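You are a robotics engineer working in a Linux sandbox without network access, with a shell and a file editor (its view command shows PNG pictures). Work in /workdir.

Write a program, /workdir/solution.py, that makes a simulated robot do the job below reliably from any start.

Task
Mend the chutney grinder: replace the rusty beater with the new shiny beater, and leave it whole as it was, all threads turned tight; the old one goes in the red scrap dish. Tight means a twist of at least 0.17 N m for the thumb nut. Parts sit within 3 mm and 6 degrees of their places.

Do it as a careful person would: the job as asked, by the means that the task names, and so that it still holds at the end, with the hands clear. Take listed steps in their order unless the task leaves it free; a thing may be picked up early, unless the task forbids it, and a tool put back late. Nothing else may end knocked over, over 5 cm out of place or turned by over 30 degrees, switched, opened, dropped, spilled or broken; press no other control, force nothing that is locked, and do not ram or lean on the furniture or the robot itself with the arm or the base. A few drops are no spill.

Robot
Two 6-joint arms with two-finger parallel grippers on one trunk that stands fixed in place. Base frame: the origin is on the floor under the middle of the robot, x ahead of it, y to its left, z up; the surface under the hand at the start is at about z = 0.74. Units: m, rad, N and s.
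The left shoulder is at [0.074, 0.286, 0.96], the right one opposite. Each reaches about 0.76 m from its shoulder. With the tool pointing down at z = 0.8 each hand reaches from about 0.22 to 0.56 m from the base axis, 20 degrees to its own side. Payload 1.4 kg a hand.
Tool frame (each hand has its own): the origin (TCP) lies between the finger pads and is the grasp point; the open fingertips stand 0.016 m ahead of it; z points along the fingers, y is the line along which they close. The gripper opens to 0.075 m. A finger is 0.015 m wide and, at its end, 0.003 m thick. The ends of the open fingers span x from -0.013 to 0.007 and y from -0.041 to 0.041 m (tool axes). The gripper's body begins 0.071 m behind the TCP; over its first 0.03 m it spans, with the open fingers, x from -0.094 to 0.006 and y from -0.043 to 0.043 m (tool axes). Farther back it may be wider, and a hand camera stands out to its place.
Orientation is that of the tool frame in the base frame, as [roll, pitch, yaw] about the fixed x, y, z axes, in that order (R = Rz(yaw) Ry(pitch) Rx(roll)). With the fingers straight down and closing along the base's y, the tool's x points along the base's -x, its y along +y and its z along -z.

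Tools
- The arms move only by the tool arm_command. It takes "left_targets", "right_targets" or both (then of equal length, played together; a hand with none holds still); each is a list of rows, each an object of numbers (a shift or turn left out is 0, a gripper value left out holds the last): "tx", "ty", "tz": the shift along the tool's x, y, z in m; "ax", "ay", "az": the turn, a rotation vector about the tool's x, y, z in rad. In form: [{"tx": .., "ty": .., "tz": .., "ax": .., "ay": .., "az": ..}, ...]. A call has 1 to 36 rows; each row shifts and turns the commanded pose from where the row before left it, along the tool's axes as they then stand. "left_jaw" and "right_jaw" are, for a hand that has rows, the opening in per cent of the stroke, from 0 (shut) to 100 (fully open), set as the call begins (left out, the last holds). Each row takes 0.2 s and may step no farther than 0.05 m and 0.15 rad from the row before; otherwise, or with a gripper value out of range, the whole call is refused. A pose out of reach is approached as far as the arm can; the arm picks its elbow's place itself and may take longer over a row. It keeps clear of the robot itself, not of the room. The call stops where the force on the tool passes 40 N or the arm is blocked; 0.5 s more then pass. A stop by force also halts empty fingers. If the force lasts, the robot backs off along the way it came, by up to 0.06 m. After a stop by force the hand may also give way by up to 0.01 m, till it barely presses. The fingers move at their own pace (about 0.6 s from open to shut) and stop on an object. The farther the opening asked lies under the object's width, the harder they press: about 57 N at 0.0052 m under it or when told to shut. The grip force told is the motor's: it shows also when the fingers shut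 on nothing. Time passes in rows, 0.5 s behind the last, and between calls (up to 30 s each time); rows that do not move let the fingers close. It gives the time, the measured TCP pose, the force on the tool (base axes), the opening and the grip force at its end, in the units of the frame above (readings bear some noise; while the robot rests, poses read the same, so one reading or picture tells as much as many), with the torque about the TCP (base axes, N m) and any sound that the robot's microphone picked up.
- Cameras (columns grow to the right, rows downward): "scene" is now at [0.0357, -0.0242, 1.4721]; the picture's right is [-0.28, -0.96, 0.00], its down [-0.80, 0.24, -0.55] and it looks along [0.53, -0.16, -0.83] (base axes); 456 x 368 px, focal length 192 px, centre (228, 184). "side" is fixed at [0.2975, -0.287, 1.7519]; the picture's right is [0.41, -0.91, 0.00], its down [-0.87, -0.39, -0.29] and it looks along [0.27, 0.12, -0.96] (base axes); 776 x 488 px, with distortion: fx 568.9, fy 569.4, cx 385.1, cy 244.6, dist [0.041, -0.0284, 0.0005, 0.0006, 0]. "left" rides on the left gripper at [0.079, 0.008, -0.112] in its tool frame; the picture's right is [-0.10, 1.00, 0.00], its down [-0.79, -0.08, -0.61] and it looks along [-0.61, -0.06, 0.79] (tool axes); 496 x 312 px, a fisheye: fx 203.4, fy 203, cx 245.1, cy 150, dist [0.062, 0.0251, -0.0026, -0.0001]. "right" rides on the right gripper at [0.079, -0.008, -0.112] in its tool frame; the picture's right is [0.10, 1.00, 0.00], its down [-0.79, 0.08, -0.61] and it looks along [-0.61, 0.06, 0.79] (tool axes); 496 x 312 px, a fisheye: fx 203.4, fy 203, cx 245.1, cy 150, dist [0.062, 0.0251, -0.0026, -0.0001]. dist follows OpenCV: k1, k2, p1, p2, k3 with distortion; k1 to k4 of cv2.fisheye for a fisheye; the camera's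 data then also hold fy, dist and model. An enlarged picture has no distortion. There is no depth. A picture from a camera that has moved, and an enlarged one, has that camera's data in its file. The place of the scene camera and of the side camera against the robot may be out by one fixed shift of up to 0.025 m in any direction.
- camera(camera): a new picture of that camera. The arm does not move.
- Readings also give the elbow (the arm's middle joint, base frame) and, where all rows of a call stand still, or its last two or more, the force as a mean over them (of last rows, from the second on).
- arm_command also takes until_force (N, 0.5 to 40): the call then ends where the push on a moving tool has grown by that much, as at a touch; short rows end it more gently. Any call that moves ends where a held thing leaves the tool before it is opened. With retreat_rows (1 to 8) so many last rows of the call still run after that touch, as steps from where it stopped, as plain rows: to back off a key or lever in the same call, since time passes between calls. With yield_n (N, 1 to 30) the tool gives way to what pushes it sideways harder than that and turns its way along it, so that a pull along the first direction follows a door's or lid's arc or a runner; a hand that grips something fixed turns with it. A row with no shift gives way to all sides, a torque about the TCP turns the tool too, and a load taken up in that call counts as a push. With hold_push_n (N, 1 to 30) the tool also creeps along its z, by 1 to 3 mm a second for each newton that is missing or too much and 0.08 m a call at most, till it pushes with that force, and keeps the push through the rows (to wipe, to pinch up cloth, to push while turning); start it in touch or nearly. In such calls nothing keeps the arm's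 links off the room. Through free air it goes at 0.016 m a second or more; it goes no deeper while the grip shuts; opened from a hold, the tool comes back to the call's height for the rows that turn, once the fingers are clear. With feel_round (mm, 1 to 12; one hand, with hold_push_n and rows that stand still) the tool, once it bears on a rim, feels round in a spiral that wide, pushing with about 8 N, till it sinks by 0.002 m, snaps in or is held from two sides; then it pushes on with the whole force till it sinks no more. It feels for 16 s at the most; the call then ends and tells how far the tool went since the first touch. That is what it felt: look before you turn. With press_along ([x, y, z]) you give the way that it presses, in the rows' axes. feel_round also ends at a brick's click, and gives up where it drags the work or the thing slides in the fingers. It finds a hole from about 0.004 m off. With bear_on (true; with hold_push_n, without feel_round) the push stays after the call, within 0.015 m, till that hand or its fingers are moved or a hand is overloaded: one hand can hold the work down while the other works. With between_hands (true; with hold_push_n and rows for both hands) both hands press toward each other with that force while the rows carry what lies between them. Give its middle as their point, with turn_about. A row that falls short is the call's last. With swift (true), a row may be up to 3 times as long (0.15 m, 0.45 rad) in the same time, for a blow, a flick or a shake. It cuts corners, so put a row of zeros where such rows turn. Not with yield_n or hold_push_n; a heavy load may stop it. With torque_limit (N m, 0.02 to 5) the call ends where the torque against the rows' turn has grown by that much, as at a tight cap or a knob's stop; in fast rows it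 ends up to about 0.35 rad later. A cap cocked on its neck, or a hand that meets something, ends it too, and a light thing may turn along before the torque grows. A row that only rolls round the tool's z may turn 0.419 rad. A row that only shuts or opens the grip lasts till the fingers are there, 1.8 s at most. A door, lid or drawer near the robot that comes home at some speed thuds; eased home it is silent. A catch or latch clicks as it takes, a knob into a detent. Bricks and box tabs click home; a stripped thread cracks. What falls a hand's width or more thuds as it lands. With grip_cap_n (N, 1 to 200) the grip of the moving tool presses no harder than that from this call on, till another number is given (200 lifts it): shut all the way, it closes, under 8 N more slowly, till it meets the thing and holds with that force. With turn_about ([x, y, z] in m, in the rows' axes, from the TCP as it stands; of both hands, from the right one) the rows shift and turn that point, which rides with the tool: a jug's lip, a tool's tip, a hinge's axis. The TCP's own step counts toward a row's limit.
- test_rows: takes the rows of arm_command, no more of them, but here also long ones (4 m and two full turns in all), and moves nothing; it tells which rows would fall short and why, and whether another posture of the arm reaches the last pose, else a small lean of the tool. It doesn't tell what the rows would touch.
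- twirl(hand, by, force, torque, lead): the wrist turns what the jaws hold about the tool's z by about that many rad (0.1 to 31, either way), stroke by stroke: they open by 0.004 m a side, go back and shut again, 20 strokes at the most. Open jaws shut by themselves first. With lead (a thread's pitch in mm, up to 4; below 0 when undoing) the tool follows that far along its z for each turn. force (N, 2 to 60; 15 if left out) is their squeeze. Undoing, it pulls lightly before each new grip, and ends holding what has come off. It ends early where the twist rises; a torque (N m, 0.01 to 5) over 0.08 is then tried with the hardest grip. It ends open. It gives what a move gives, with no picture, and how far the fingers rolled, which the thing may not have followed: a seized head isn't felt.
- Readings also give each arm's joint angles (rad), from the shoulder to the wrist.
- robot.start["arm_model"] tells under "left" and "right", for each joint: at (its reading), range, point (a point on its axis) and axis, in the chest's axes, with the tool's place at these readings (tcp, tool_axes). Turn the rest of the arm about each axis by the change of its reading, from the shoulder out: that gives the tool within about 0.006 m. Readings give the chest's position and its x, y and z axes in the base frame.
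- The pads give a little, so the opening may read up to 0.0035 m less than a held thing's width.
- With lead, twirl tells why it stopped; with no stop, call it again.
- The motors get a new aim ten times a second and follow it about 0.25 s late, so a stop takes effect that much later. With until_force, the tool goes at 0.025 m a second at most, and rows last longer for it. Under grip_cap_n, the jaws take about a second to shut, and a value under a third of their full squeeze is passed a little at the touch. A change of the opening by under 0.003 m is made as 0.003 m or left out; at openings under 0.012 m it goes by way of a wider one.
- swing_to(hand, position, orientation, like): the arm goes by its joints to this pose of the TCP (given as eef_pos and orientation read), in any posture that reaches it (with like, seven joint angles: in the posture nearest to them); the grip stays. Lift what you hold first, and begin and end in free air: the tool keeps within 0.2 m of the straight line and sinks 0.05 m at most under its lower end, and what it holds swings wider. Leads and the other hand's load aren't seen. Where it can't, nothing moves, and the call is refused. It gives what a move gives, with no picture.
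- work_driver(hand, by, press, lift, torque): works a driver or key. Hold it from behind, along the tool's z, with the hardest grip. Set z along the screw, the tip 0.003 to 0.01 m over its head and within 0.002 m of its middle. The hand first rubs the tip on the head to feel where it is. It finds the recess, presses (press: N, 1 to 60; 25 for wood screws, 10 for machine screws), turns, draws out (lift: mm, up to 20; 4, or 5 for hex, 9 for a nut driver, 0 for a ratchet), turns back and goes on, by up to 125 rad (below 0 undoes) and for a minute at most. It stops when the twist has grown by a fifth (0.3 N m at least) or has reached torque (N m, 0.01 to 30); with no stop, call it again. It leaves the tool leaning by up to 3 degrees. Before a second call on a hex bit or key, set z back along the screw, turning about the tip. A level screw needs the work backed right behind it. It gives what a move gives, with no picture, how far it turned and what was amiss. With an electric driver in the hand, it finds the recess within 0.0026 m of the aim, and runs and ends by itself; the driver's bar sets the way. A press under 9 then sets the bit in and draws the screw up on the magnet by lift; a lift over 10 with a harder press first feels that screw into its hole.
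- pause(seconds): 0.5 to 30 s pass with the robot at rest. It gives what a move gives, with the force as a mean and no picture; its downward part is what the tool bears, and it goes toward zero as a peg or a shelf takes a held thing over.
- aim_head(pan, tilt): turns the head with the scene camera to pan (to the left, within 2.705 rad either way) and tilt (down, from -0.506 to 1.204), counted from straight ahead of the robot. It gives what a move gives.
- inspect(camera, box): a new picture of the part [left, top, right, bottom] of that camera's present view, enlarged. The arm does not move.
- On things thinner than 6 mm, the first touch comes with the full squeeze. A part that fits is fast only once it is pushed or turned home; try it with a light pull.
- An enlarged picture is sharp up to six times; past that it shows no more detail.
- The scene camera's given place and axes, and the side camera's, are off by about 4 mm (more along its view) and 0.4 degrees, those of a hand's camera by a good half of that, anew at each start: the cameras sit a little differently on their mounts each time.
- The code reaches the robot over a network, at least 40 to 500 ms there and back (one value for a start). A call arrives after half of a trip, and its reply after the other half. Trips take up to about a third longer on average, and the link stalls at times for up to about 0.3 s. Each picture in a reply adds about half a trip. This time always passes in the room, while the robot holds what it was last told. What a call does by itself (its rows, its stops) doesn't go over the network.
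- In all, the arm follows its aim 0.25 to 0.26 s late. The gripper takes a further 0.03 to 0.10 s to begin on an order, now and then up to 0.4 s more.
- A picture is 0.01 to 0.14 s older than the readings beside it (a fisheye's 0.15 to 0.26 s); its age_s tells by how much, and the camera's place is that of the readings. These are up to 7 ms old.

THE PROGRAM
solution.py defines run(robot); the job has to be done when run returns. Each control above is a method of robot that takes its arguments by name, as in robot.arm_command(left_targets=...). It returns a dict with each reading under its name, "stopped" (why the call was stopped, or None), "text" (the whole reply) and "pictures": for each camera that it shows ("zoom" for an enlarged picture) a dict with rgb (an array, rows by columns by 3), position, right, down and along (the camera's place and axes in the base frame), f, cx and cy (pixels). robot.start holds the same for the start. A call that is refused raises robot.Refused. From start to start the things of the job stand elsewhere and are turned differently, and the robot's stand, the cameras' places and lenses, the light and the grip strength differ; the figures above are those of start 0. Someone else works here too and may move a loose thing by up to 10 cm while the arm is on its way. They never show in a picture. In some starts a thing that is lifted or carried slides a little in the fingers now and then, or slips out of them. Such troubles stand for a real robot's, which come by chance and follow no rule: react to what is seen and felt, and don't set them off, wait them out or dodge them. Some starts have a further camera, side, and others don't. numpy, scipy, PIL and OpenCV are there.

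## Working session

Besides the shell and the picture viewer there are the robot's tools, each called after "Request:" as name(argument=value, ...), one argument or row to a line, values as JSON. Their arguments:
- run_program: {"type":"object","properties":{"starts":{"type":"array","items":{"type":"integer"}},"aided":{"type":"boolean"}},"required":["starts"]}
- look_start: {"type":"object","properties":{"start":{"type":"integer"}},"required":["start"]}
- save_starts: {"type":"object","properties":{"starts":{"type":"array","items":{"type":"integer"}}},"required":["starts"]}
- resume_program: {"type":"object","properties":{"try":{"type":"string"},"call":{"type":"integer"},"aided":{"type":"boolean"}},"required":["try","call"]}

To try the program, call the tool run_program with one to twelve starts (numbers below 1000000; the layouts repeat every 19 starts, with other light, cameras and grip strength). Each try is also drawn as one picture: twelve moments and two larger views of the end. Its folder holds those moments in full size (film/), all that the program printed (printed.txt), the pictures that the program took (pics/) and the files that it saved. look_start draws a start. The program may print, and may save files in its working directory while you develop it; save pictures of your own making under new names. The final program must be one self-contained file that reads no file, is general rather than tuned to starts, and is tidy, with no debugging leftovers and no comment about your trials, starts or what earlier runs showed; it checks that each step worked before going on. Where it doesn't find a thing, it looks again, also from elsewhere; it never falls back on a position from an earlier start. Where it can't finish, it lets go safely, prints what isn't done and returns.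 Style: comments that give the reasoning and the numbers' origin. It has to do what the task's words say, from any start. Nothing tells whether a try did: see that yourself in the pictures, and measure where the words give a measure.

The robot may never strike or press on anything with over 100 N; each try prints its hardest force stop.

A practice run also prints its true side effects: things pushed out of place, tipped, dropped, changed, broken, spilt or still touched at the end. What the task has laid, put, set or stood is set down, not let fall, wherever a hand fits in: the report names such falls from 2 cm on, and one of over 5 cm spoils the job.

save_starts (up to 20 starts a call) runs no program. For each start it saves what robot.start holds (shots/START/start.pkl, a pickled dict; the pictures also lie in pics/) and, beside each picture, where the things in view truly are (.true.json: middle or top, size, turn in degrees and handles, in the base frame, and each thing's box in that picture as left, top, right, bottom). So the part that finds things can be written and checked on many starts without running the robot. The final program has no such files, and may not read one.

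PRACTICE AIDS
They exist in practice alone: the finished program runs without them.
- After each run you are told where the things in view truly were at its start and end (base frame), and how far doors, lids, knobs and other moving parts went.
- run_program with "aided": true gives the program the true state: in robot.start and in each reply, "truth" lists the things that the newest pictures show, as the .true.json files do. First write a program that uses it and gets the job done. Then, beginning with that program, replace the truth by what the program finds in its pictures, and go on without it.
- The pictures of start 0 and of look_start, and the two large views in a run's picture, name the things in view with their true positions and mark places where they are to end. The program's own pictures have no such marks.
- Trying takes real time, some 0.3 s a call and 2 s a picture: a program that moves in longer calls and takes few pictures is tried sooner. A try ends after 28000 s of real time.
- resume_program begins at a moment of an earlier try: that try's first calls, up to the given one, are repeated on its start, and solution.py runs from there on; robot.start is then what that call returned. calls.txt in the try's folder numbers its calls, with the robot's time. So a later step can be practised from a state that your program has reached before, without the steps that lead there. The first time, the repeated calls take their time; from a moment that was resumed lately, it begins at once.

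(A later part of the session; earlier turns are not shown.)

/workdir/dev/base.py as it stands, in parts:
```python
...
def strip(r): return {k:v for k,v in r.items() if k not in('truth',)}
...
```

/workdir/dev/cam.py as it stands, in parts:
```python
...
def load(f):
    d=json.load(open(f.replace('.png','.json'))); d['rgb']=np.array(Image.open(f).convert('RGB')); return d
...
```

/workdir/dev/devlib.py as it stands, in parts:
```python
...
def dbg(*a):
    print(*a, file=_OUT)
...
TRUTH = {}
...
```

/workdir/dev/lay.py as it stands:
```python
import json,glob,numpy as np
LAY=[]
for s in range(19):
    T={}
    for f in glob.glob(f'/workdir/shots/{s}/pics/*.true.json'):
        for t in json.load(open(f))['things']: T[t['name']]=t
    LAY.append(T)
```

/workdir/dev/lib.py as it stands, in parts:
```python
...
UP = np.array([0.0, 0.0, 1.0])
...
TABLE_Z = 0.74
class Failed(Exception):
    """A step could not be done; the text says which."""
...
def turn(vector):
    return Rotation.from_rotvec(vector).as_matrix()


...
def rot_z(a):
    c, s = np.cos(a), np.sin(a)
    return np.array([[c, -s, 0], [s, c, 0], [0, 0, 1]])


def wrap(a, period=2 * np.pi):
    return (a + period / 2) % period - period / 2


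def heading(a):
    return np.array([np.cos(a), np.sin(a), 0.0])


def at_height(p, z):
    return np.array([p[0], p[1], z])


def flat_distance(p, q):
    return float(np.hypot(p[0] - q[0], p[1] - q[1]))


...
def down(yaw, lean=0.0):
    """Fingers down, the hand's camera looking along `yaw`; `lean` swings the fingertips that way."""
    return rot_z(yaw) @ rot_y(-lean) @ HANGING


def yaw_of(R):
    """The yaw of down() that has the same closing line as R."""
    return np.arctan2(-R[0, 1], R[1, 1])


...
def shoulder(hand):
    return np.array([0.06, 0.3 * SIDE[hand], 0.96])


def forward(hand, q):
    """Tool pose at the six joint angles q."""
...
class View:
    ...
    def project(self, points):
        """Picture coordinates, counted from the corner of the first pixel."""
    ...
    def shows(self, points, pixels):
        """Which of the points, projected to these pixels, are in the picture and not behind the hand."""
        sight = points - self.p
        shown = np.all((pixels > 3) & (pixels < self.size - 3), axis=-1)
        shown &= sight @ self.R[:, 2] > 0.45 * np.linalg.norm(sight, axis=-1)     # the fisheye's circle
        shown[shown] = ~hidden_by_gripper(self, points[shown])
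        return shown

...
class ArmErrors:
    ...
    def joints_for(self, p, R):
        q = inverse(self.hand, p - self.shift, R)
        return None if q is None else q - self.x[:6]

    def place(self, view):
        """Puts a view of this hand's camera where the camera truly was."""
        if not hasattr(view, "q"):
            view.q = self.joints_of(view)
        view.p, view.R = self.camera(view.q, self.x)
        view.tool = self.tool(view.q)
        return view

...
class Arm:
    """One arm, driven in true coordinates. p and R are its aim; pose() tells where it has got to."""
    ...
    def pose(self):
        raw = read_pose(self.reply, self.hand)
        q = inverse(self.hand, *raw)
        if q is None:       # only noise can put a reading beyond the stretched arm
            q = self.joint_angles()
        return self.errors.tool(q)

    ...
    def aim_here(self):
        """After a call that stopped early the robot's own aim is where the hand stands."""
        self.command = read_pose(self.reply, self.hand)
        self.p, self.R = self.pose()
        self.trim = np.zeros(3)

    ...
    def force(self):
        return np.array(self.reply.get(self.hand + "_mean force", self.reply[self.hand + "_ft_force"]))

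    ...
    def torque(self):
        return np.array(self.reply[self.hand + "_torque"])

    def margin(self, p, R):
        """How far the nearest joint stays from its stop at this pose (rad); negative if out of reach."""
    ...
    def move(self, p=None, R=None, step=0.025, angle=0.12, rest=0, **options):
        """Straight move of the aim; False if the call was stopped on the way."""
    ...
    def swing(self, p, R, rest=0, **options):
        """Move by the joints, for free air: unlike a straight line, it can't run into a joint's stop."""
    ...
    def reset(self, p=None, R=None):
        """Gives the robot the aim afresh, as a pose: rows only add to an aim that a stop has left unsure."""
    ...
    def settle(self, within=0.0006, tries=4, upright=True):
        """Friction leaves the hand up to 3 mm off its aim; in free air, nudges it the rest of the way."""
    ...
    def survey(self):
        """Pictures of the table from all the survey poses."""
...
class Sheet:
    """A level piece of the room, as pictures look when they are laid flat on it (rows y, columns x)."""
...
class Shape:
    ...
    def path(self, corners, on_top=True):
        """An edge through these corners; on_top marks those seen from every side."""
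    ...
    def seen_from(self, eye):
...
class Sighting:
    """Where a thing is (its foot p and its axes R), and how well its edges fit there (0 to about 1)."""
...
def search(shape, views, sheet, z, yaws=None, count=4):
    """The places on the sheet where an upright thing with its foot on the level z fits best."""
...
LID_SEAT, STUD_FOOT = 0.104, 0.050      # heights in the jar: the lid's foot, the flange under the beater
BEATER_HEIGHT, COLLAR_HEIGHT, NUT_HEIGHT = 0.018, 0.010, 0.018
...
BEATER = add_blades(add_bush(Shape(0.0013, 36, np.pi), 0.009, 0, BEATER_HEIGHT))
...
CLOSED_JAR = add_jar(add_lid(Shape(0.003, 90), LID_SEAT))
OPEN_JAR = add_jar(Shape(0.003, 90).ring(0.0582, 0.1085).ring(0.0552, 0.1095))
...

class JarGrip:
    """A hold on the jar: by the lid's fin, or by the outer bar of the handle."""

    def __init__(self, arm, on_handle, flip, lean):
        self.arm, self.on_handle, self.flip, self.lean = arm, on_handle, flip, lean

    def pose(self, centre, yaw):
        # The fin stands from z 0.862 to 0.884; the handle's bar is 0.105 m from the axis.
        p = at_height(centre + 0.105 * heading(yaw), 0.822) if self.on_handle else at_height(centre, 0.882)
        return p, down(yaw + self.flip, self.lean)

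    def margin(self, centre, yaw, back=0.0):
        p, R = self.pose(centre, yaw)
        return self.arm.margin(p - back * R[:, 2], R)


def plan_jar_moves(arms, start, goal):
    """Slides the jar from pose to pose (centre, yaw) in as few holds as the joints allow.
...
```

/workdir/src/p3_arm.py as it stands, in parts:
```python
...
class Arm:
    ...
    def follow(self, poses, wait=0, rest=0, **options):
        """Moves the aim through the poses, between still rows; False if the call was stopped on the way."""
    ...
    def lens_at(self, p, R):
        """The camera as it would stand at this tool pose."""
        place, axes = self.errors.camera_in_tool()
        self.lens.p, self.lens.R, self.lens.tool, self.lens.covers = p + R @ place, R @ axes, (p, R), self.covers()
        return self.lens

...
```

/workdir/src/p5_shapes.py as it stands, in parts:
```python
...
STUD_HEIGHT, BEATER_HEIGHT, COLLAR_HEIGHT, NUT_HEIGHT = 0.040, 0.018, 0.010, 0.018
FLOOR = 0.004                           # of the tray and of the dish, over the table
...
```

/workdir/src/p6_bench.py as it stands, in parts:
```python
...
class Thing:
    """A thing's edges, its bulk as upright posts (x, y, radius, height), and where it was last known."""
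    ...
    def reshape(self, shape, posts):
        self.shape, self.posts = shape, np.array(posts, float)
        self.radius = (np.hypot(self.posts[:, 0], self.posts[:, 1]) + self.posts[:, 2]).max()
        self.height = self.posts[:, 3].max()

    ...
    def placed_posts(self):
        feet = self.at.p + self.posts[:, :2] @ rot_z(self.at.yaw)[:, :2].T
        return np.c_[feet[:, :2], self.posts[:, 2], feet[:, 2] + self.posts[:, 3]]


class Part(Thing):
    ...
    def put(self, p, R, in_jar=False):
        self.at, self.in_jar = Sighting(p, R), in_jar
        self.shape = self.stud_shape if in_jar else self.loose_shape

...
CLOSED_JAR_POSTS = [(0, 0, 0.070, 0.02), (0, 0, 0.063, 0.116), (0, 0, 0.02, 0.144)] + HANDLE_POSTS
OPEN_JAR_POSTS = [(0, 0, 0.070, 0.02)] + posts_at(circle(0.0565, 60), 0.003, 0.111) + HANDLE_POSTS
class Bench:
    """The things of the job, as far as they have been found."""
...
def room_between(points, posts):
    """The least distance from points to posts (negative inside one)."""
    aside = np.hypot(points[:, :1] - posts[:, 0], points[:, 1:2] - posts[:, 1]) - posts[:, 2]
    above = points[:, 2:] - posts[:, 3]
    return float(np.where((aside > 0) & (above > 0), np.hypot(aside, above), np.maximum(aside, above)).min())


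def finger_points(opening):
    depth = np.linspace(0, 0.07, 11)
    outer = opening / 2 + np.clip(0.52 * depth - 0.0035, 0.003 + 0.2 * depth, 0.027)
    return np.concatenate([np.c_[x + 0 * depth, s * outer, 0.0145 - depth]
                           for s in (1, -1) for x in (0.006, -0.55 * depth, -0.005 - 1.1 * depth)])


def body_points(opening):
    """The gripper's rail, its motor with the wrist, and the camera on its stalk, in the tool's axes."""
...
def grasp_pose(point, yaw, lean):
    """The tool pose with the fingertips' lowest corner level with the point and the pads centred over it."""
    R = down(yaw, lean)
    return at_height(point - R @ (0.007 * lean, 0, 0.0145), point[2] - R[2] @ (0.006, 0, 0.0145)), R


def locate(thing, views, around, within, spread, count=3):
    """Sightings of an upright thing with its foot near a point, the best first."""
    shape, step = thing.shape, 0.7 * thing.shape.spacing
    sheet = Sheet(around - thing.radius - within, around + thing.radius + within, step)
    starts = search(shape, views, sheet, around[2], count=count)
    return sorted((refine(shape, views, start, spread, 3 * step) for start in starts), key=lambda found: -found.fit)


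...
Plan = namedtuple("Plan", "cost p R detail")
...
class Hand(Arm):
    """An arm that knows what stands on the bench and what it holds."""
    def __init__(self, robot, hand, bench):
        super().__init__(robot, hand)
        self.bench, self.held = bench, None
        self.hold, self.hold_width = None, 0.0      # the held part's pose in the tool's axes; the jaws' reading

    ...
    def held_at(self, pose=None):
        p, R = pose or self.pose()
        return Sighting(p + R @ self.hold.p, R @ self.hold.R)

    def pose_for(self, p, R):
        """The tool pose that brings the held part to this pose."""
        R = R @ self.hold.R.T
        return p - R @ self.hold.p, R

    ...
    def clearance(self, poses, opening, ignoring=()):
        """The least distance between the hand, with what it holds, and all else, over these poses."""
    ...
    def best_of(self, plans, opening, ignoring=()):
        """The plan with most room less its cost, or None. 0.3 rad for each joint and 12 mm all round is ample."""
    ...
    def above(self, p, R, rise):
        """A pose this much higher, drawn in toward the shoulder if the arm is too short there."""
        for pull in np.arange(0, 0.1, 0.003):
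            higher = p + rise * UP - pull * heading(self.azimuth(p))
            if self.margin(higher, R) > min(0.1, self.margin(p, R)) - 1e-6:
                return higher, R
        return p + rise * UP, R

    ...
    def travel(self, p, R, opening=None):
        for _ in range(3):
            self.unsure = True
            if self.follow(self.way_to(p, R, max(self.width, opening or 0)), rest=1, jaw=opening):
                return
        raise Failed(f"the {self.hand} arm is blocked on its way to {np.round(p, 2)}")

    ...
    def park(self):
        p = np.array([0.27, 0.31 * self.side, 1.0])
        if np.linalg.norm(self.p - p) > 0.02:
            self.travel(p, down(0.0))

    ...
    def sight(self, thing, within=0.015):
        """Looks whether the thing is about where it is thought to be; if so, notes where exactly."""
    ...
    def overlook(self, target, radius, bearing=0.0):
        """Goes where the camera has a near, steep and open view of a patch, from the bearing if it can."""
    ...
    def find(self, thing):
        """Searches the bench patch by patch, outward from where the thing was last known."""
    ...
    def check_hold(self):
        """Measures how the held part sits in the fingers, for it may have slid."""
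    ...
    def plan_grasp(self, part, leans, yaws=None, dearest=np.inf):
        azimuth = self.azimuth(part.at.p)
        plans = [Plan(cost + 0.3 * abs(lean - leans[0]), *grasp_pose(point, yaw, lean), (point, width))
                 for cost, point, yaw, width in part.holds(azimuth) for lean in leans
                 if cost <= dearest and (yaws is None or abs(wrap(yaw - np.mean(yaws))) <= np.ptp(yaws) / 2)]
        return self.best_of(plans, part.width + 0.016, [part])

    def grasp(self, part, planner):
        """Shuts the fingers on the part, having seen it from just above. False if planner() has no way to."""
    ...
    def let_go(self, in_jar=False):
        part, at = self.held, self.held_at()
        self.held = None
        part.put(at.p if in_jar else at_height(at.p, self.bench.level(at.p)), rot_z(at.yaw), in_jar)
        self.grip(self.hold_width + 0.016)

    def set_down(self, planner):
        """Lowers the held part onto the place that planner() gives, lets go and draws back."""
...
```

```bash
cd /workdir && cat > src/p8_job.py <<'E'
# ---------------------------------------------------------------- the job

WORK_YAW = np.radians(133)      # at work, the jar's handle points to the left arm
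PITCH = 0.00125                 # the stud is M8
LEANS = (0.2, 0.0, 0.35, 0.5, 0.6, 0.7, 0.75, 0.8, 0.85, 0.9, 0.95)


def handle_yaw(yaw):
    """Counted so that the handle swings round by the robot's side, where nothing stands."""
    return wrap(yaw + 1.9) - 1.9


class Job:
    """The jar is light and loose, so the left hand holds its handle while the right one does the work."""

    def __init__(self, robot):
        self.bench = Bench()
        self.left, self.right = (Hand(robot, hand, self.bench) for hand in ("left", "right"))
        self.home = None        # where the jar stood

    def steps(self):
        bench = self.bench
        return [("look round", self.look_round),
                ("lay the shiny beater ready", self.lay_new_beater_ready),
                ("bring the jar between the hands", self.bring_jar),
                ("hold the jar", self.hold_jar),
                ("take off the lid", self.take_off_lid),
                ("take off the thumb nut", self.take_off_nut),
                ("take off the collar", self.take_off_collar),
                ("put the rusty beater in the scrap dish", self.scrap_old_beater),
                ("fit the shiny beater", lambda: self.fit(bench.new, bench.stud)),
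                ("fit the collar", lambda: self.fit(bench.collar, bench.new)),
                ("screw on the thumb nut", self.screw_on_nut),
                ("tighten the thumb nut", self.tighten_nut),
                ("shut the lid", self.shut_lid),
                ("put the jar back", self.put_jar_back)]

    # ------------------------------------------------------------ getting ready

    def look_round(self):
        bench, views = self.bench, {}
        for hand in (self.right, self.left):
            hand.swing(hand.parked, down(0.0))
        for hand in (self.left, self.right):
            views[hand] = hand.survey()
            agreeing = hand.errors.fit(views[hand])
            dbg("calibration", hand.hand, agreeing, np.degrees(hand.errors.x[:6]).round(2), hand.errors.x[6:].round(4))  # DEV
            if agreeing < 500:
                raise Failed(f"the {hand.hand} hand's pictures don't show enough to place it by")
            hand.aim_here()
            hand.swing(hand.parked, down(0.0))
            # The fit leaves the height of the arm's frame open by some millimetres; the jar's foot settles it.
            bench.jar.at = self.spot(bench.jar, views[hand])
            hand.errors.shift[2] -= bench.jar.at.p[2] - TABLE_Z
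            hand.aim_here()
            for view in views[hand]:
                hand.errors.place(view)
        bench.jar.at.p[2] = TABLE_Z
        for thing in (bench.tray, bench.dish):
            thing.at = self.spot(thing, views[self.right])
            thing.at.p[2] = TABLE_Z
        bench.tray.at.R = rot_z(wrap(bench.tray.at.yaw, np.pi / 2))
        bench.limit = bench.tray.at.p[1] - 0.12
        self.views = views[self.right]

    def spot(self, thing, views):
        sightings = locate(thing, views, np.array([0.55, -0.15, TABLE_Z]), 0.25, [0.005] * 3 + [0.002, 0.002, 0.1])
        log_sighting(self.right, thing, None, sightings)  # DEV
        return sightings[0]

    def on_tray(self, offset, yaws=None):
        """Plans to set the held part on the tray, as near to this offset from its middle as there is room."""
        bench, hand = self.bench, self.right
        part, tray = hand.held, bench.tray.at
        others = [other for other in bench.parts if other.at and other is not part and not other.in_jar]
        plans = []
        for x, y in product(np.arange(-6, 7) * 0.015, repeat=2):
            p = at_height(tray.p + tray.R @ (offset[0] + x, offset[1] + y, 0), TABLE_Z + FLOOR)
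            if np.abs((p - tray.p) @ tray.R)[:2].max() < 0.1025 - min(part.radius, 0.05) and all(
                    room_between(p + part.outline, other.placed_posts()) > 0.012 for other in others):
                for roll in np.arange(-3, 4) * 0.3:
                    # The part is turned about the upright so that the hand stands at this roll.
                    yaw = hand.azimuth(p) + roll - yaw_of(hand.hold.R.T)
                    plans.append(Plan(6 * np.hypot(x, y) + 0.1 * abs(roll), *hand.pose_for(p, rot_z(yaw)), None))
        return hand.best_of(plans, part.width + 0.016)

    def pick_anyhow(self, part):
        hand = self.right
        if not hand.grasp(part, lambda: hand.plan_grasp(part, LEANS)):
            raise Failed(f"the {part.name} lies out of reach")
        hand.rise(0.02, step=0.007)

    def lay_new_beater_ready(self):
        """It lies so far off that the hand must lean to reach it; from the tray it can be taken upright."""
        hand, new = self.right, self.bench.new
        sheet = Sheet((0.4, self.bench.limit), (0.85, 0.2), 0.002)
        guesses = search(BEATER, self.views, sheet, TABLE_Z, count=4)
        log_sighting(hand, new, None, guesses)  # DEV
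        for guess in guesses:
            if hand.overlook(guess.p, new.radius + 0.01):
                new.at = guess
                if hand.sight(new, 0.03):
                    break
                new.at = None
        else:
            new.at = guesses[0]
            hand.find(new)
        self.pick_anyhow(new)
        hand.set_down(lambda: self.on_tray((0.04, 0.06)))

    def slide_jar(self, goal, goal_yaw, jar_seen=None):
        jar = self.bench.jar
        for _ in range(10):
            start, yaw = at_height(jar.at.p, 0), handle_yaw(jar.at.yaw)
            if flat_distance(start, goal) < 0.015 and abs(yaw - handle_yaw(goal_yaw)) < 0.12:
                return
            grip, end, end_yaw = plan_jar_moves((self.right, self.left), (start, yaw), (at_height(goal, 0), handle_yaw(goal_yaw)))[0]
            hand = grip.arm
            dbg("jar move", hand.hand, grip.on_handle, grip.flip, grip.lean, start, yaw, "->", end, end_yaw)  # DEV
            (self.left if hand is self.right else self.right).park()
            hand.travel(*hand.above(*grip.pose(start, yaw), 0.045), 0.04)
            if not hand.sight(jar, 0.03):
                hand.find(jar)
                continue
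            if flat_distance(jar.at.p, start) > 0.02 or abs(handle_yaw(jar.at.yaw) - yaw) > 0.15:
                continue
            start, yaw = at_height(jar.at.p, 0), handle_yaw(jar.at.yaw)
            p, R = grip.pose(start, yaw)
            hand.move(*hand.above(p, R, 0.025))
            if hand.move(p, R, step=0.008, rest=1):
                hand.settle(0.001, tries=3)
                if abs(hand.grip(0) - grip.width) < 0.003:
                    self.home = self.home or jar.at
                    # Taking most of the jar's weight lets it slide without tipping; lifting it would pull the lid off.
                    n = int(max(abs(end_yaw - yaw) / 0.08, flat_distance(start, end) / 0.008)) + 2
                    poses = [grip.pose(start + (end - start) * u, yaw + (end_yaw - yaw) * u) for u in np.arange(n + 1) / n]
                    hand.follow([(p + 0.002 * UP, R) for p, R in poses] + poses[-1:], rest=1)
                    p, R = hand.pose()
                    yaw = yaw_of(R) - grip.flip
                    jar.at = Sighting(at_height(p - grip.radius * heading(yaw), TABLE_Z), rot_z(yaw))
            hand.grip(0.04)
            hand.rise(0.045)
            if not hand.sight(jar, 0.03):
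                hand.find(jar)
        raise Failed("the jar doesn't slide to where it should")

    def bring_jar(self):
        # The tray lies at the bench's front edge, and the jar's foot must stay on the bench.
        tray = self.bench.tray.at.p
        self.slide_jar(np.array([max(0.41, tray[0] - 0.045), max(-0.09, tray[1] + 0.22), 0]), WORK_YAW)

    def hold_jar(self):
        """The left hand takes the handle almost level, which leaves the room over the jar free."""
        hand, bench, jar = self.left, self.bench, self.bench.jar
        self.right.park()
        for _ in range(4):
            hand.travel(at_height(jar.at.p + 0.02 * heading(jar.at.yaw), 0.93), down(jar.at.yaw + np.pi, 0.2), 0.05)
            if not hand.sight(jar, 0.03):
                hand.find(jar)
                self.bring_jar()
                continue
            p, R = at_height(jar.at.p + 0.11 * heading(jar.at.yaw), 0.82), down(jar.at.yaw + np.pi, 1.2)
            hand.travel(p + 0.065 * UP, R)
            if hand.move(p, R, step=0.01, rest=1):
                hand.settle(0.0015, tries=3)
                if abs(hand.grip(0) - HANDLE_WIDTH) < 0.003:
                    outline = (p + np.r_[body_points(hand.width), finger_points(hand.width)] @ R.T - jar.at.p) @ jar.at.R
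                    bench.holder = Thing("left hand", None, [(x, y, 0.004, z) for x, y, z in outline])
                    bench.holder.at = jar.at
                    return
                hand.grip(0.05)
            hand.rise(0.065)
        raise Failed("the left hand gets no hold of the jar's handle")

    def release_jar(self):
        if self.bench.holder:
            self.bench.holder = None
            self.left.grip(0.05)
            self.left.rise(0.07, step=0.012)
            self.left.park()

    # ------------------------------------------------------------ taking apart

    def take_off_lid(self):
        hand, bench, jar, lid = self.right, self.bench, self.bench.jar, self.bench.lid
        hand.travel(*hand.above(*grasp_pose(jar.at.p + (LID_SEAT + lid.grip) * UP, jar.at.yaw + np.pi, 0), 0.04), 0.03)
        if not hand.sight(jar, 0.03):
            raise Failed("the jar is not in the left hand")
        bench.holder.at = jar.at
        bench.stud.at = Sighting(jar.at.p + STUD_FOOT * UP, np.eye(3))
        lid.put(jar.at.p + LID_SEAT * UP, rot_z(jar.at.yaw), in_jar=True)
        jar.reshape(OPEN_JAR, OPEN_JAR_POSTS)
        if not hand.grasp(lid, lambda: hand.plan_grasp(lid, (0.0,), (jar.at.yaw + 2.6, jar.at.yaw + 3.7))):
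            raise Failed("the lid is out of reach")
        for _ in range(10):
            hand.rise(0.003, rest=1)
            if "pop" in hand.heard:
                break
        if not hand.rise(0.015, step=0.005, rest=2) or hand.force[2] < -8:
            raise Failed("the lid doesn't come off")
        hand.set_down(lambda: self.on_tray((0.0, -0.04)))

    def seat(self, part):
        """How high over the flange the part's foot is when it is in its place."""
        bench = self.bench
        return {bench.collar: BEATER_HEIGHT, bench.nut: BEATER_HEIGHT + COLLAR_HEIGHT}.get(part, 0.0)

    @property
    def free_yaws(self):
        """The yaws at which the right hand's broad side stays clear of the left hand."""
        yaw = wrap(self.bench.jar.at.yaw - WORK_YAW) + WORK_YAW
        return yaw - 3.65, yaw - 1.0

    def grasp_on_stud(self, part, planner):
        stud = self.bench.stud
        part.put(stud.at.p + self.seat(part) * UP, rot_z(self.bench.jar.at.yaw), in_jar=True)
        if not self.right.grasp(part, planner):
            raise Failed(f"there is no way to take hold of the {part.name}")
        stud.at.p = part.at.p - self.seat(part) * UP

    def lift_off_stud(self):
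        hand = self.right
        if not hand.rise(self.bench.stud.at.p[2] + STUD_HEIGHT + 0.008 - hand.held_at().p[2], step=0.006):
            raise Failed(f"the {hand.held.name} sticks on the stud")

    def nut_pose(self, yaw):
        return grasp_pose(self.bench.nut.at.p + self.bench.nut.grip * UP, yaw, 0.0)

    def nut_is_free(self):
        """Pulls at the nut. In free air the motors read 4 N at most; on its thread it lifts the jar."""
        hand, p = self.right, self.right.p
        for _ in range(4):
            hand.move(hand.p + 0.004 * UP, rest=2)
            if hand.force[2] < -6.5:
                hand.move(p, step=0.005)
                return False
        return True

    def take_off_nut(self):
        hand, nut, (first, last) = self.right, self.bench.nut, self.free_yaws
        self.grasp_on_stud(nut, lambda: Plan(0, *self.nut_pose(first), (nut.at.p, nut.width)))
        for stroke in range(1, 25):
            nut.at.p[2] += PITCH * (last - first) / (2 * np.pi)
            hand.move(*self.nut_pose(last), angle=0.14)
            # The nut has 7.5 mm of thread under it, six turns; it is tried from the fourth on.
            if stroke * (last - first) > 4 * 2 * np.pi and self.nut_is_free():
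                hand.set_down(lambda: self.on_tray((-0.085, 0.07)))
                return
            self.regrip_nut(first, look=stroke % 4 == 0)
        raise Failed("the thumb nut doesn't come off")

    def regrip_nut(self, yaw, look):
        hand, nut = self.right, self.bench.nut
        hand.held = None
        hand.move(*self.nut_pose(yaw), angle=0.14, jaw=nut.width + 0.014, wait=2)
        if look:
            hand.reset()
            if hand.sight(nut, 0.005):
                hand.move(*self.nut_pose(yaw))
        if abs(hand.grip(0) - nut.width) > 0.002:
            raise Failed("the thumb nut is no longer between the fingers")
        p, R = hand.pose()
        hand.held, hand.hold = nut, Sighting((nut.at.p - p) @ R * [1, 0, 1], R.T)

    def take_off_collar(self):
        hand, collar = self.right, self.bench.collar
        self.grasp_on_stud(collar, lambda: hand.plan_grasp(collar, (0.2,), self.free_yaws))
        self.lift_off_stud()
        hand.set_down(lambda: self.on_tray((-0.04, 0.07)))

    def into_dish(self):
        """Plans to set the held beater in the dish. Leaning further for reach lets one blade touch first."""
        hand, dish, plans = self.right, self.bench.dish.at, []
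        outline, azimuth = hand.held.outline, hand.azimuth(dish.p)
        for roll, lean, short in product(np.arange(-6, 7) * 0.1, np.arange(0.2, 1.11, 0.05), (0, 0.005, 0.01, 0.015)):
            R = down(azimuth + roll, lean) @ hand.hold.R
            rise = -(outline @ R[2]).min()
            p = at_height(dish.p - short * heading(azimuth), TABLE_Z + FLOOR + rise)
            if np.abs((p + outline @ R.T - dish.p) @ dish.R)[:, :2].max() < 0.043:
                plans.append(Plan(25 * rise + 10 * short, *hand.pose_for(p, R), rise))
        return hand.best_of(plans, hand.held.width + 0.016)

    def scrap_old_beater(self):
        hand, old, dish = self.right, self.bench.old, self.bench.dish
        far = flat_distance(dish.at.p, shoulder("right")) > 0.62
        self.grasp_on_stud(old, lambda: hand.plan_grasp(old, (0.4, 0.3, 0.2) if far else (0.25, 0.2), self.free_yaws, 0))
        self.lift_off_stud()
        if not (hand.overlook(dish.at.p, dish.radius) and hand.sight(dish, 0.03)):
            hand.find(dish)
        hand.set_down(self.into_dish)

    # ------------------------------------------------------------ putting together

    def offer(self, part, under, yaw):
        """Brings the held part to just over the stud's tip, having looked at both; gives its seat's pose."""
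        hand, stud = self.right, self.bench.stud
        tip = (STUD_HEIGHT - self.seat(part)) * UP

        def seated():
            # A round part is turned so that the hand stands at the yaw; the beater is turned to it itself.
            R = rot_z(yaw if isinstance(part, Beater) else yaw - yaw_of(hand.hold.R.T))
            return hand.pose_for(stud.at.p + self.seat(part) * UP, R)

        p, R = seated()
        hand.travel(p + tip + 0.035 * UP + R @ (0, 0.018, 0), R)       # from here the part doesn't hide the stud
        hand.check_hold()
        if not hand.sight(under, 0.008):
            raise Failed(f"the {under.name} is not in its place")
        stud.at.p = at_height(under.at.p, stud.at.p[2])
        p, R = seated()
        hand.move(p + tip + 0.025 * UP, R)
        hand.move(p + tip + 0.005 * UP, R, step=0.008, rest=1)
        hand.settle(0.0007, upright=False)
        return p, R

    def pick_to_fit(self, part, leans):
        hand = self.right
        if not hand.grasp(part, lambda: hand.plan_grasp(part, leans, dearest=0)):
            self.pick_anyhow(part)
            hand.set_down(lambda: self.on_tray((-0.02, 0.06)))
            if not hand.grasp(part, lambda: hand.plan_grasp(part, leans, dearest=0)):
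                raise Failed(f"there is no way to take hold of the {part.name}")
        hand.rise(0.02, step=0.007)

    def fit(self, part, under):
        """Slides the beater or the collar down the stud."""
        hand, stud = self.right, self.bench.stud
        self.pick_to_fit(part, (0.2, 0.3))
        yaw = np.mean(self.free_yaws) + 0.5
        if isinstance(part, Beater):
            # The low blades lie along the handle, as the old ones did; tightening drags them on by about 3 degrees.
            yaw = self.bench.jar.at.yaw + 0.05
            yaw += np.pi * (abs(wrap(yaw + yaw_of(hand.hold.R.T) - np.mean(self.free_yaws))) > np.pi / 2)
        for _ in range(4):
            p, R = self.offer(part, under, yaw)
            tip = stud.at.p[2] + STUD_HEIGHT
            hand.move(hand.p - 0.015 * UP, step=0.003, rest=2)
            if hand.held_at().p[2] < tip - 0.005 and hand.move(p - 0.002 * UP, R, step=0.005, rest=2):
                if hand.pose()[0][2] < p[2] + 0.003:
                    hand.let_go(in_jar=True)
                    part.at.p = stud.at.p + self.seat(part) * UP
                    hand.rise(tip + 0.03 - hand.p[2])
                    return
            self.lift_off_stud()
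        raise Failed(f"the {part.name} doesn't go onto the stud")

    def screw_on_nut(self):
        hand, bench, nut, (last, first) = self.right, self.bench, self.bench.nut, self.free_yaws
        self.pick_to_fit(nut, (0.0,))
        for _ in range(4):
            self.offer(nut, bench.collar, first)
            # 13 mm down leaves the nut pressed on the thread with some 12 N; turning it then makes it bite.
            hand.move(hand.p - 0.013 * UP, step=0.003, rest=1)
            hand.move(R=rot_z(last - first) @ hand.R, angle=0.14)
            height = hand.held_at().p[2]
            hand.move(at_height(hand.p, hand.pose()[0][2]))
            if not self.nut_is_free():
                break
        else:
            raise Failed("the thumb nut doesn't take the thread")
        nut.put(at_height(bench.stud.at.p, height), np.eye(3), in_jar=True)
        for stroke in range(25):
            self.regrip_nut(first, look=stroke % 4 == 0)
            nut.at.p[2] -= PITCH * (first - last) / (2 * np.pi)
            if not hand.move(*self.nut_pose(last), angle=0.14, torque_limit=0.15):
                if nut.at.p[2] < bench.stud.at.p[2] + self.seat(nut) + 0.003:
                    return
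        raise Failed("the thumb nut doesn't come down on the collar")

    def tighten_nut(self):
        """Turns on in small steps till the twist is 0.3 N m over the wrist's own friction."""
        hand, (last, first) = self.right, self.free_yaws
        hand.held = None
        hand.move(*self.nut_pose(first), angle=0.14, jaw=self.bench.nut.width + 0.014, wait=2)
        friction = []
        for i in range(1, 5):
            hand.move(*self.nut_pose(first - 0.05 * i), rest=3)
            friction.append(hand.torque[2])
        friction, most = max(friction), 0
        self.regrip_nut(first - 0.2, look=False)
        for yaw in np.arange(first - 0.2, last, -0.04):
            hand.move(*self.nut_pose(yaw), rest=2)
            most = max(most, hand.torque[2] - friction)
            if most > 0.3:
                break
        dbg("twist", most, friction)  # DEV
        hand.let_go(in_jar=True)
        hand.rise(0.05)
        if most < 0.2:
            raise Failed("the thumb nut doesn't get tight")

    def shut_lid(self):
        """The lid's plug fits closely and cocks if set straight, so one edge goes in first."""
        hand, bench, lid, jar = self.right, self.bench, self.bench.lid, self.bench.jar
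        self.pick_to_fit(lid, (0.0,))
        seat, R = bench.stud.at.p + (LID_SEAT - STUD_FOOT) * UP, rot_z(jar.at.yaw)
        side = -R[:, 1]

        def tilted(tilt, short, up):
            edge, tip = seat + 0.056 * side, turn(np.cross(UP, side) * tilt)
            return hand.pose_for(edge + tip @ (seat - edge) - short * side + up * UP, tip @ R)

        for _ in range(3):
            hand.travel(*tilted(0.12, 0.006, 0.025))
            hand.check_hold()
            hand.move(*tilted(0.12, 0.006, 0.02))
            hand.settle(0.001)
            hand.move(*tilted(0.12, 0.006, 0.003), step=0.005)
            hand.move(*tilted(0.12, -0.004, 0.003), step=0.003, rest=2)
            hand.follow([tilted(tilt, -0.004, 0.0006 + 0.02 * tilt) for tilt in np.linspace(0.11, 0, 12)], rest=2)
            for depth in np.arange(1, 7) * 0.003:
                if "snap" in hand.heard or not hand.move(*tilted(0, 0, -depth), step=0.002, rest=2):
                    break
            if "snap" in hand.heard:
                hand.move(at_height(hand.p, hand.pose()[0][2]))
                hand.let_go(in_jar=True)
                hand.rise(0.045)
                jar.reshape(CLOSED_JAR, CLOSED_JAR_POSTS)
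                if not hand.sight(jar):
                    raise Failed("the lid doesn't sit on the jar")
                return
            hand.move(*tilted(0, 0, 0.025), step=0.005)
        raise Failed("the lid doesn't snap shut")

    def put_jar_back(self):
        self.release_jar()
        self.slide_jar(self.home.p, self.home.yaw)
        for hand in (self.left, self.right):
            hand.park()


E
python3 - <<'E'
s=open('/workdir/src/p7_moves.py').read()
s=s.replace('''class JarGrip:''','''HANDLE_WIDTH = 0.021


class JarGrip:''').replace('''        self.arm, self.on_handle, self.flip, self.lean = arm, on_handle, flip, lean
''','''        self.arm, self.on_handle, self.flip, self.lean = arm, on_handle, flip, lean
        self.radius, self.width = (0.105, HANDLE_WIDTH) if on_handle else (0.0, 0.0133)
''').replace('''        p = at_height(centre + 0.105 * heading(yaw), 0.822) if self.on_handle else at_height(centre, 0.882)
''','''        p = at_height(centre + self.radius * heading(yaw), 0.822 if self.on_handle else 0.882)
''')
open('/workdir/src/p7_moves.py','w').write(s)
s=open('/workdir/src/p6_bench.py').read()
s=s.replace('''        self.bench, self.held = bench, None
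''','''        self.bench, self.held, self.parked = bench, None, np.array([0.27, 0.31 * self.side, 1.0])
''').replace('''        p = np.array([0.27, 0.31 * self.side, 1.0])
        if np.linalg.norm(self.p - p) > 0.02:
            self.travel(p, down(0.0))''','''        if np.linalg.norm(self.p - self.parked) > 0.02:
            self.travel(self.parked, down(0.0))''')
open('/workdir/src/p6_bench.py','w').write(s)
E
cat > dev/devrun.py <<'E'
NAMES = {'jar': 'chutney jar', 'tray': 'brass tray', 'lid': 'chutney jar lid', 'collar': 'sealing collar'}
def true_foot(name, T):
    t = T.get(NAMES.get(name, name)) or T.get('red ' + name)
    if t is None: return None
    if 'centre' not in t: return at_height(t['top'], 0.74), t['yaw'], 0
    y = np.radians(t['yaw']); off = {'jar': 0.023, 'lid': 0.017}.get(name, 0)
    return np.array(t['centre']) - off * heading(y) - t['size'][2] / 2 * UP, t['yaw'], t['tilt']
def log_sighting(hand, thing, view, S, guess=None):
    T = view.truth if view is not None else TRUTH
    s = S[0] if S else None; t = true_foot(thing.name, T); guess = guess or thing.at
    if view is not None:
        pickle.dump(dict(name=thing.name, shape=thing.shape, S=S, guess=guess), open('views/%03d.s' % view.num, 'wb'))
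    if s is None: dbg('S', thing.name, 'none'); return
    dbg('S', hand.hand[0], 'v%s' % getattr(view, 'num', '-'), thing.name + ('*' if hand.held is thing else ''), s.p, 'y%.0f t%.1f' % tuple(np.degrees([s.yaw, s.tilt])), 'fit', [round(float(x.fit), 2) for x in S],
        'dguess', '' if guess is None else ((s.p - guess.p) * 1000).round(1), 'dtrue', '' if t is None else '%s y%.0f t%d' % (((s.p - t[0]) * 1000).round(1), np.degrees(wrap(s.yaw - np.radians(t[1]), np.pi)), t[2]))
def save_state(job, i):
    class P(pickle.Pickler):
        def persistent_id(self, o):
            if o is job.right.robot: return 'robot'
            if isinstance(o, Shape): return [k for k, v in globals().items() if v is o][0]
            if isinstance(o, type) and o.__name__ in globals() and globals()[o.__name__] is o and o.__module__ == Job.__module__: return o.__name__
    for v in getattr(job, 'views', []): v.fields = {}
    t = max(job.left.reply['t'], job.right.reply['t'])
    with open('state_%02d.pkl' % i, 'wb') as f: P(f).dump((t, i, job))
def load_state(robot, f):
    class U(pickle.Unpickler):
        def persistent_load(self, k): return robot if k == 'robot' else globals()[k]
    return U(open(f, 'rb')).load()
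def run(robot):
    import traceback
    first = 0
    if robot.start['t'] > 1:
        f = open('/workdir/dev/resume.txt').read().strip(); t, first, job = load_state(robot, f); dbg('resumed', f, t, robot.start['t'])
    else:
        job = Job(robot)
    stop = int(open('/workdir/dev/stop.txt').read()) if os.path.exists('/workdir/dev/stop.txt') else 99
    for i, (what, step) in enumerate(job.steps()):
        if i < first: continue
        if i >= stop: return
        if i: save_state(job, i)
        dbg('STEP', i, what, 't%.1f' % max(job.left.reply['t'], job.right.reply['t']), 'cpu %.0f' % time.process_time())
        try: step()
        except Exception:
            dbg('ERROR', traceback.format_exc()); print('failed at', what, traceback.format_exc()[-300:]); return
    dbg('DONE'); print('done')
E
cat > dev/b.sh <<'E'
#!/bin/bash
cd /workdir; cat src/p[0-9]*.py dev/devlib.py dev/devrun.py "$@" > solution.py; cp solution.py dev/lib.py; python3 -m pyflakes solution.py 2>/dev/null | grep -v "imported but" ; python3 -c "import ast;ast.parse(open('/workdir/solution.py').read())"
E
chmod +x dev/b.sh; dev/b.sh
```

```text
(no output)
```

```bash
cd /workdir && cat > dev/mock.py <<'E'
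# kinematic dry run of the planning on the 19 layouts
import sys; sys.path.insert(0,'/workdir/dev')
import lib
from lib import *
from lay import LAY
import traceback
START=pickle.load(open('/workdir/shots/0/start.pkl','rb'))
class Rob:
    start=START
    class Refused(Exception): pass
LOG=[]
class MH(Hand):
    _w=0.075; rows=0; want=0.0; heard='pop snap'; tq=0
    def pose(self): return (self.p,self.R) if hasattr(self,'p') else Arm.pose(self)
    width=property(lambda s:s._w)
    force=property(lambda s:np.array([0,0,s.fz]));fz=0
    torque=property(lambda s:np.array([0,0,s.tq]))
    def reset(self): self.command=forward(self.hand,self.errors.joints_for(self.p,self.R));self.trim=np.zeros(3);self.unsure=False
    def _send(self,rows,jaw=None,**o):
        MH.rows+=len(rows)+4
        if jaw is not None: self._w=jaw if jaw>0 else self.want
        if 'torque_limit' in o: 
            self.n=getattr(self,'n',0)+1
            return self.n<14
        return True
    def follow(self,poses,**o):
        m=min(self.margin(*x) for x in poses);self.worst=min(getattr(self,'worst',9),m)
        return super().follow(poses,**o)
    def sight(self,thing,within=0): 
        MH.looks+=1
        if thing is self.bench.jar and thing.shape is CLOSED_JAR: self.want=0.0133
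        lens=self.lens_at(self.p,self.R);P,_=thing.shape.seen_from((lens.p-thing.at.p)@thing.at.R);P=thing.at.p+P@thing.at.R.T
        v=lens.shows(P,lens.project(P)).mean()
        if v<0.6: LOG.append('vis:%s%.2f'%(thing.name,v))
        return True
    def check_hold(self): MH.looks+=1;return True
    def best_of(self,plans,opening,ignoring=()):
        b=super().best_of(plans,opening,ignoring)
        if b and isinstance(b.detail,tuple): self.want=b.detail[1]
        self.last=b and (b,self.margin(b.p,b.R),self.clearance([(b.p,b.R)],opening,ignoring))
        return b
    def grip(self,o,**k):
        if o==0 and self.p[2]<0.83 and self.R[2,2]>-0.8 and self.bench.jar.at and flat_distance(self.p,self.bench.jar.at.p)<0.115 and self.p[2]>0.8: self.want=0.021
        if getattr(self,'last',None) and np.linalg.norm(self.last[0].p-self.p)<0.003:
            b,m,c=self.last;self.last=None
            LOG.append('%s[L%.2f r%.1f m%.2f c%.0f%s]'%('G' if o==0 else 'P',np.arccos(-b.R[2,2]),wrap(yaw_of(b.R)-self.azimuth(b.p)),m,c*1e3,' fall%.0f'%(b.detail*1e3) if isinstance(b.detail,float) else ' blade' if b.detail and b.detail[1]<0.01 else ''))
        return super().grip(o,**k)
def dry(n,T=None,verbose=False,rng=None):
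    T=T or LAY[n];lib.Hand=MH;LOG.clear();MH.rows=MH.looks=0
    lib.dbg=lambda *a:(LOG.append('jar:%s%s%.2f'%(a[1][0],'H' if a[2] else 'f',a[4])) if a[0]=='jar move' else None)
    lib.log_sighting=lambda *a:None
    j=Job(Rob);b=j.bench
    for h in (j.left,j.right):
        h.p,h.R=h.parked,down(0)
        if rng is not None: h.errors.x[1:6]=rng.normal(0,1,5)*[.01,.01,.05,.05,.05]
    for t in (b.jar,b.tray,b.dish,b.new):
        p,y,_=true_foot(t.name,T);t.at=Sighting(at_height(p,0.74),rot_z(np.radians(y)))
    b.tray.at.R=np.eye(3);b.limit=b.tray.at.p[1]-0.12
    g=b.new.at;b.new.at=None;lib.search=lambda *a,**k:[g];j.views=[]
    cnt=[0]
    def free():
        cnt[0]+=1;return cnt[0]==5
    j.nut_is_free=free
    t0=time.time()
    for i,(what,step) in enumerate(j.steps()):
        if i==0: continue
        LOG.append('|%d'%i)
        if 'tighten' in what: MH.torque=property(lambda s:np.array([0,0,(j.free_yaws[1]-yaw_of(s.R))*0.5]))
        try: step()
        except Failed as e: LOG.append('FAILED '+str(e));break
    print(n,' '.join(LOG),'worst %.2f %.2f'%(j.left.worst if hasattr(j.left,'worst') else 9,j.right.worst),'t%d looks%d cpu%.0f'%(MH.rows*0.2,MH.looks,time.time()-t0))
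if __name__=='__main__':
    for n in [int(a) for a in sys.argv[1:]] or range(19): dry(n)
E
python3 dev/mock.py 0 5
```

```text
0 |1 G[L0.50 r0.6 m0.33 c57] P[L0.50 r0.0 m1.08 c19] |2 jar:rf0.00 |3 FAILED the left hand has no clear way to [ 0.4  -0.08  0.93] worst 9.00 0.10 t50 looks5 cpu1
5 |1 G[L0.35 r-0.1 m0.48 c43] P[L0.35 r0.0 m1.00 c19] |2 jar:rf0.00 |3 FAILED the left hand has no clear way to [ 0.4  -0.08  0.93] worst 9.00 0.10 t48 looks5 cpu1
```

```bash
cd /workdir && python3 - <<'E'
s=open('/workdir/src/p8_job.py').read()
s=s.replace('''            hand.travel(at_height(jar.at.p + 0.02 * heading(jar.at.yaw), 0.93), down(jar.at.yaw + np.pi, 0.2), 0.05)
            if not hand.sight(jar, 0.03):
''','''            if not (hand.overlook(jar.at.p + LID_SEAT * UP, 0.07) and hand.sight(jar, 0.03)):
''').replace("hand.travel(p + 0.065 * UP, R)","hand.travel(p + 0.065 * UP, R, 0.05)")
open('/workdir/src/p8_job.py','w').write(s)
E
dev/b.sh; python3 dev/mock.py
```

```text
0 |1 G[L0.50 r0.6 m0.33 c57] P[L0.50 r0.0 m1.08 c19] |2 jar:rf0.00 |3 |4 G[L0.00 r-1.4 m0.42 c39] P[L0.00 r0.3 m0.59 c11] |5 FAILED the fingers get no proper hold of the thumb nut worst 0.13 0.10 t157 looks17 cpu1
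1 |1 G[L0.60 r0.1 m0.48 c60] P[L0.60 r-0.0 m0.94 c19] |2 jar:rf0.00 |3 |4 G[L0.00 r-1.4 m0.42 c39] P[L0.00 r0.0 m0.64 c11] |5 FAILED the fingers get no proper hold of the thumb nut worst 0.13 0.10 t152 looks17 cpu1
2 |1 G[L0.75 r0.0 m0.35 c17] P[L0.75 r0.0 m1.01 c19] |2 jar:rH0.75 |3 FAILED the right hand has no clear way to [ 0.27 -0.31  1.  ] worst 9.00 0.13 t43 looks5 cpu1
3 |1 G[L0.50 r-0.4 m0.54 c33] P[L0.50 r0.0 m1.06 c19] |2 jar:lf0.25 jar:rf0.25 |3 |4 G[L0.00 r-1.4 m0.42 c39] P[L0.00 r-0.3 m0.74 c13] |5 FAILED the fingers get no proper hold of the thumb nut worst 0.11 0.10 t180 looks19 cpu1
4 |1 G[L0.50 r-0.3 m0.62 c69] P[L0.50 r0.0 m0.82 c19] |2 jar:rf0.50 |3 |4 G[L0.00 r-1.4 m0.42 c39] P[L0.00 r-0.3 m0.86 c13] |5 FAILED the fingers get no proper hold of the thumb nut worst 0.13 0.10 t154 looks17 cpu1
5 |1 G[L0.35 r-0.1 m0.48 c43] P[L0.35 r0.0 m1.00 c19] |2 jar:rf0.00 |3 |4 G[L0.00 r-1.4 m0.42 c39] P[L0.00 r-0.3 m0.86 c13] |5 FAILED the fingers get no proper hold of the thumb nut worst 0.13 0.10 t156 looks17 cpu1
6 |1 G[L0.50 r0.0 m0.39 c57] P[L0.50 r0.0 m1.06 c20] |2 jar:rf0.00 |3 |4 G[L0.00 r-1.4 m0.42 c39] P[L0.00 r0.3 m0.69 c11] |5 FAILED the fingers get no proper hold of the thumb nut worst 0.13 0.10 t153 looks17 cpu1
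7 |1 G[L0.50 r0.6 m0.40 c57] P[L0.50 r0.0 m0.82 c19] |2 jar:rf0.50 |3 |4 G[L0.00 r-1.4 m0.42 c39] P[L0.00 r-0.3 m0.86 c13] |5 FAILED the fingers get no proper hold of the thumb nut worst 0.13 0.10 t155 looks17 cpu1
8 |1 G[L0.35 r0.7 m0.35 c76] P[L0.35 r0.0 m1.00 c19] |2 jar:rf0.00 |3 |4 G[L0.00 r-1.4 m0.42 c39] P[L0.00 r-0.3 m0.86 c13] |5 FAILED the fingers get no proper hold of the thumb nut worst 0.13 0.10 t156 looks17 cpu1
9 |1 G[L0.60 r0.1 m0.55 c45] P[L0.60 r0.0 m0.94 c19] |2 jar:rf0.00 |3 |4 G[L0.00 r-1.4 m0.42 c39] P[L0.00 r-0.3 m0.74 c13] |5 FAILED the fingers get no proper hold of the thumb nut worst 0.13 0.10 t159 looks17 cpu1
10 |1 G[L0.50 r-0.2 m0.38 c41] P[L0.50 r0.0 m0.82 c19] |2 jar:rf0.50 |3 |4 G[L0.00 r-1.4 m0.42 c39] P[L0.00 r-0.3 m0.86 c13] |5 FAILED the fingers get no proper hold of the thumb nut worst 0.13 0.10 t153 looks17 cpu1
11 |1 G[L0.85 r0.0 m0.33 c27] P[L0.85 r0.0 m0.46 c23] |2 jar:lf0.25 jar:rf0.25 |3 |4 G[L0.00 r-1.4 m0.42 c39] P[L0.00 r0.0 m0.82 c11] |5 FAILED the fingers get no proper hold of the thumb nut worst 0.10 0.10 t181 looks19 cpu1
12 |1 G[L0.20 r1.4 m0.47 c60] P[L0.20 r0.0 m1.09 c19] |2 jar:rH0.75 |3 FAILED the right hand has no clear way to [ 0.27 -0.31  1.  ] worst 9.00 0.14 t44 looks5 cpu1
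13 |1 G[L0.50 r0.5 m0.51 c57] P[L0.50 r0.0 m0.82 c19] |2 jar:rf0.25 |3 |4 G[L0.00 r-1.4 m0.42 c39] P[L0.00 r-0.3 m0.86 c13] |5 FAILED the fingers get no proper hold of the thumb nut worst 0.13 0.10 t153 looks17 cpu1
14 |1 G[L0.50 r0.1 m0.63 c57] P[L0.50 r0.0 m0.82 c19] |2 jar:rf0.25 |3 |4 G[L0.00 r-1.4 m0.42 c39] P[L0.00 r-0.3 m0.86 c13] |5 FAILED the fingers get no proper hold of the thumb nut worst 0.13 0.10 t156 looks17 cpu1
15 |1 G[L0.80 r-1.0 m0.37 c32] P[L0.80 r0.0 m0.51 c19] |2 jar:rf0.25 |3 |4 G[L0.00 r-1.4 m0.42 c39] P[L0.00 r-0.3 m0.86 c13] |5 FAILED the fingers get no proper hold of the thumb nut worst 0.13 0.10 t154 looks17 cpu1
16 |1 G[L0.35 r0.0 m0.59 c51] P[L0.35 r0.0 m1.00 c19] |2 jar:rf0.00 |3 |4 G[L0.00 r-1.4 m0.42 c39] P[L0.00 r0.0 m0.82 c11] |5 FAILED the fingers get no proper hold of the thumb nut worst 0.13 0.10 t158 looks17 cpu1
17 |1 G[L0.35 r0.0 m0.53 c29] P[L0.35 r0.0 m1.00 c23] |2 jar:rf0.25 |3 |4 G[L0.00 r-1.4 m0.42 c39] P[L0.00 r0.0 m0.82 c11] |5 FAILED the fingers get no proper hold of the thumb nut worst 0.13 0.10 t155 looks17 cpu1
18 |1 G[L0.90 r0.2 m0.24 c11 blade] P[L0.90 r0.0 m0.68 c13] |2 jar:lf0.50 jar:rf0.50 |3 |4 FAILED the right hand has no clear way to [ 0.45 -0.09  0.92] worst 0.11 0.10 t84 looks8 cpu1
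```

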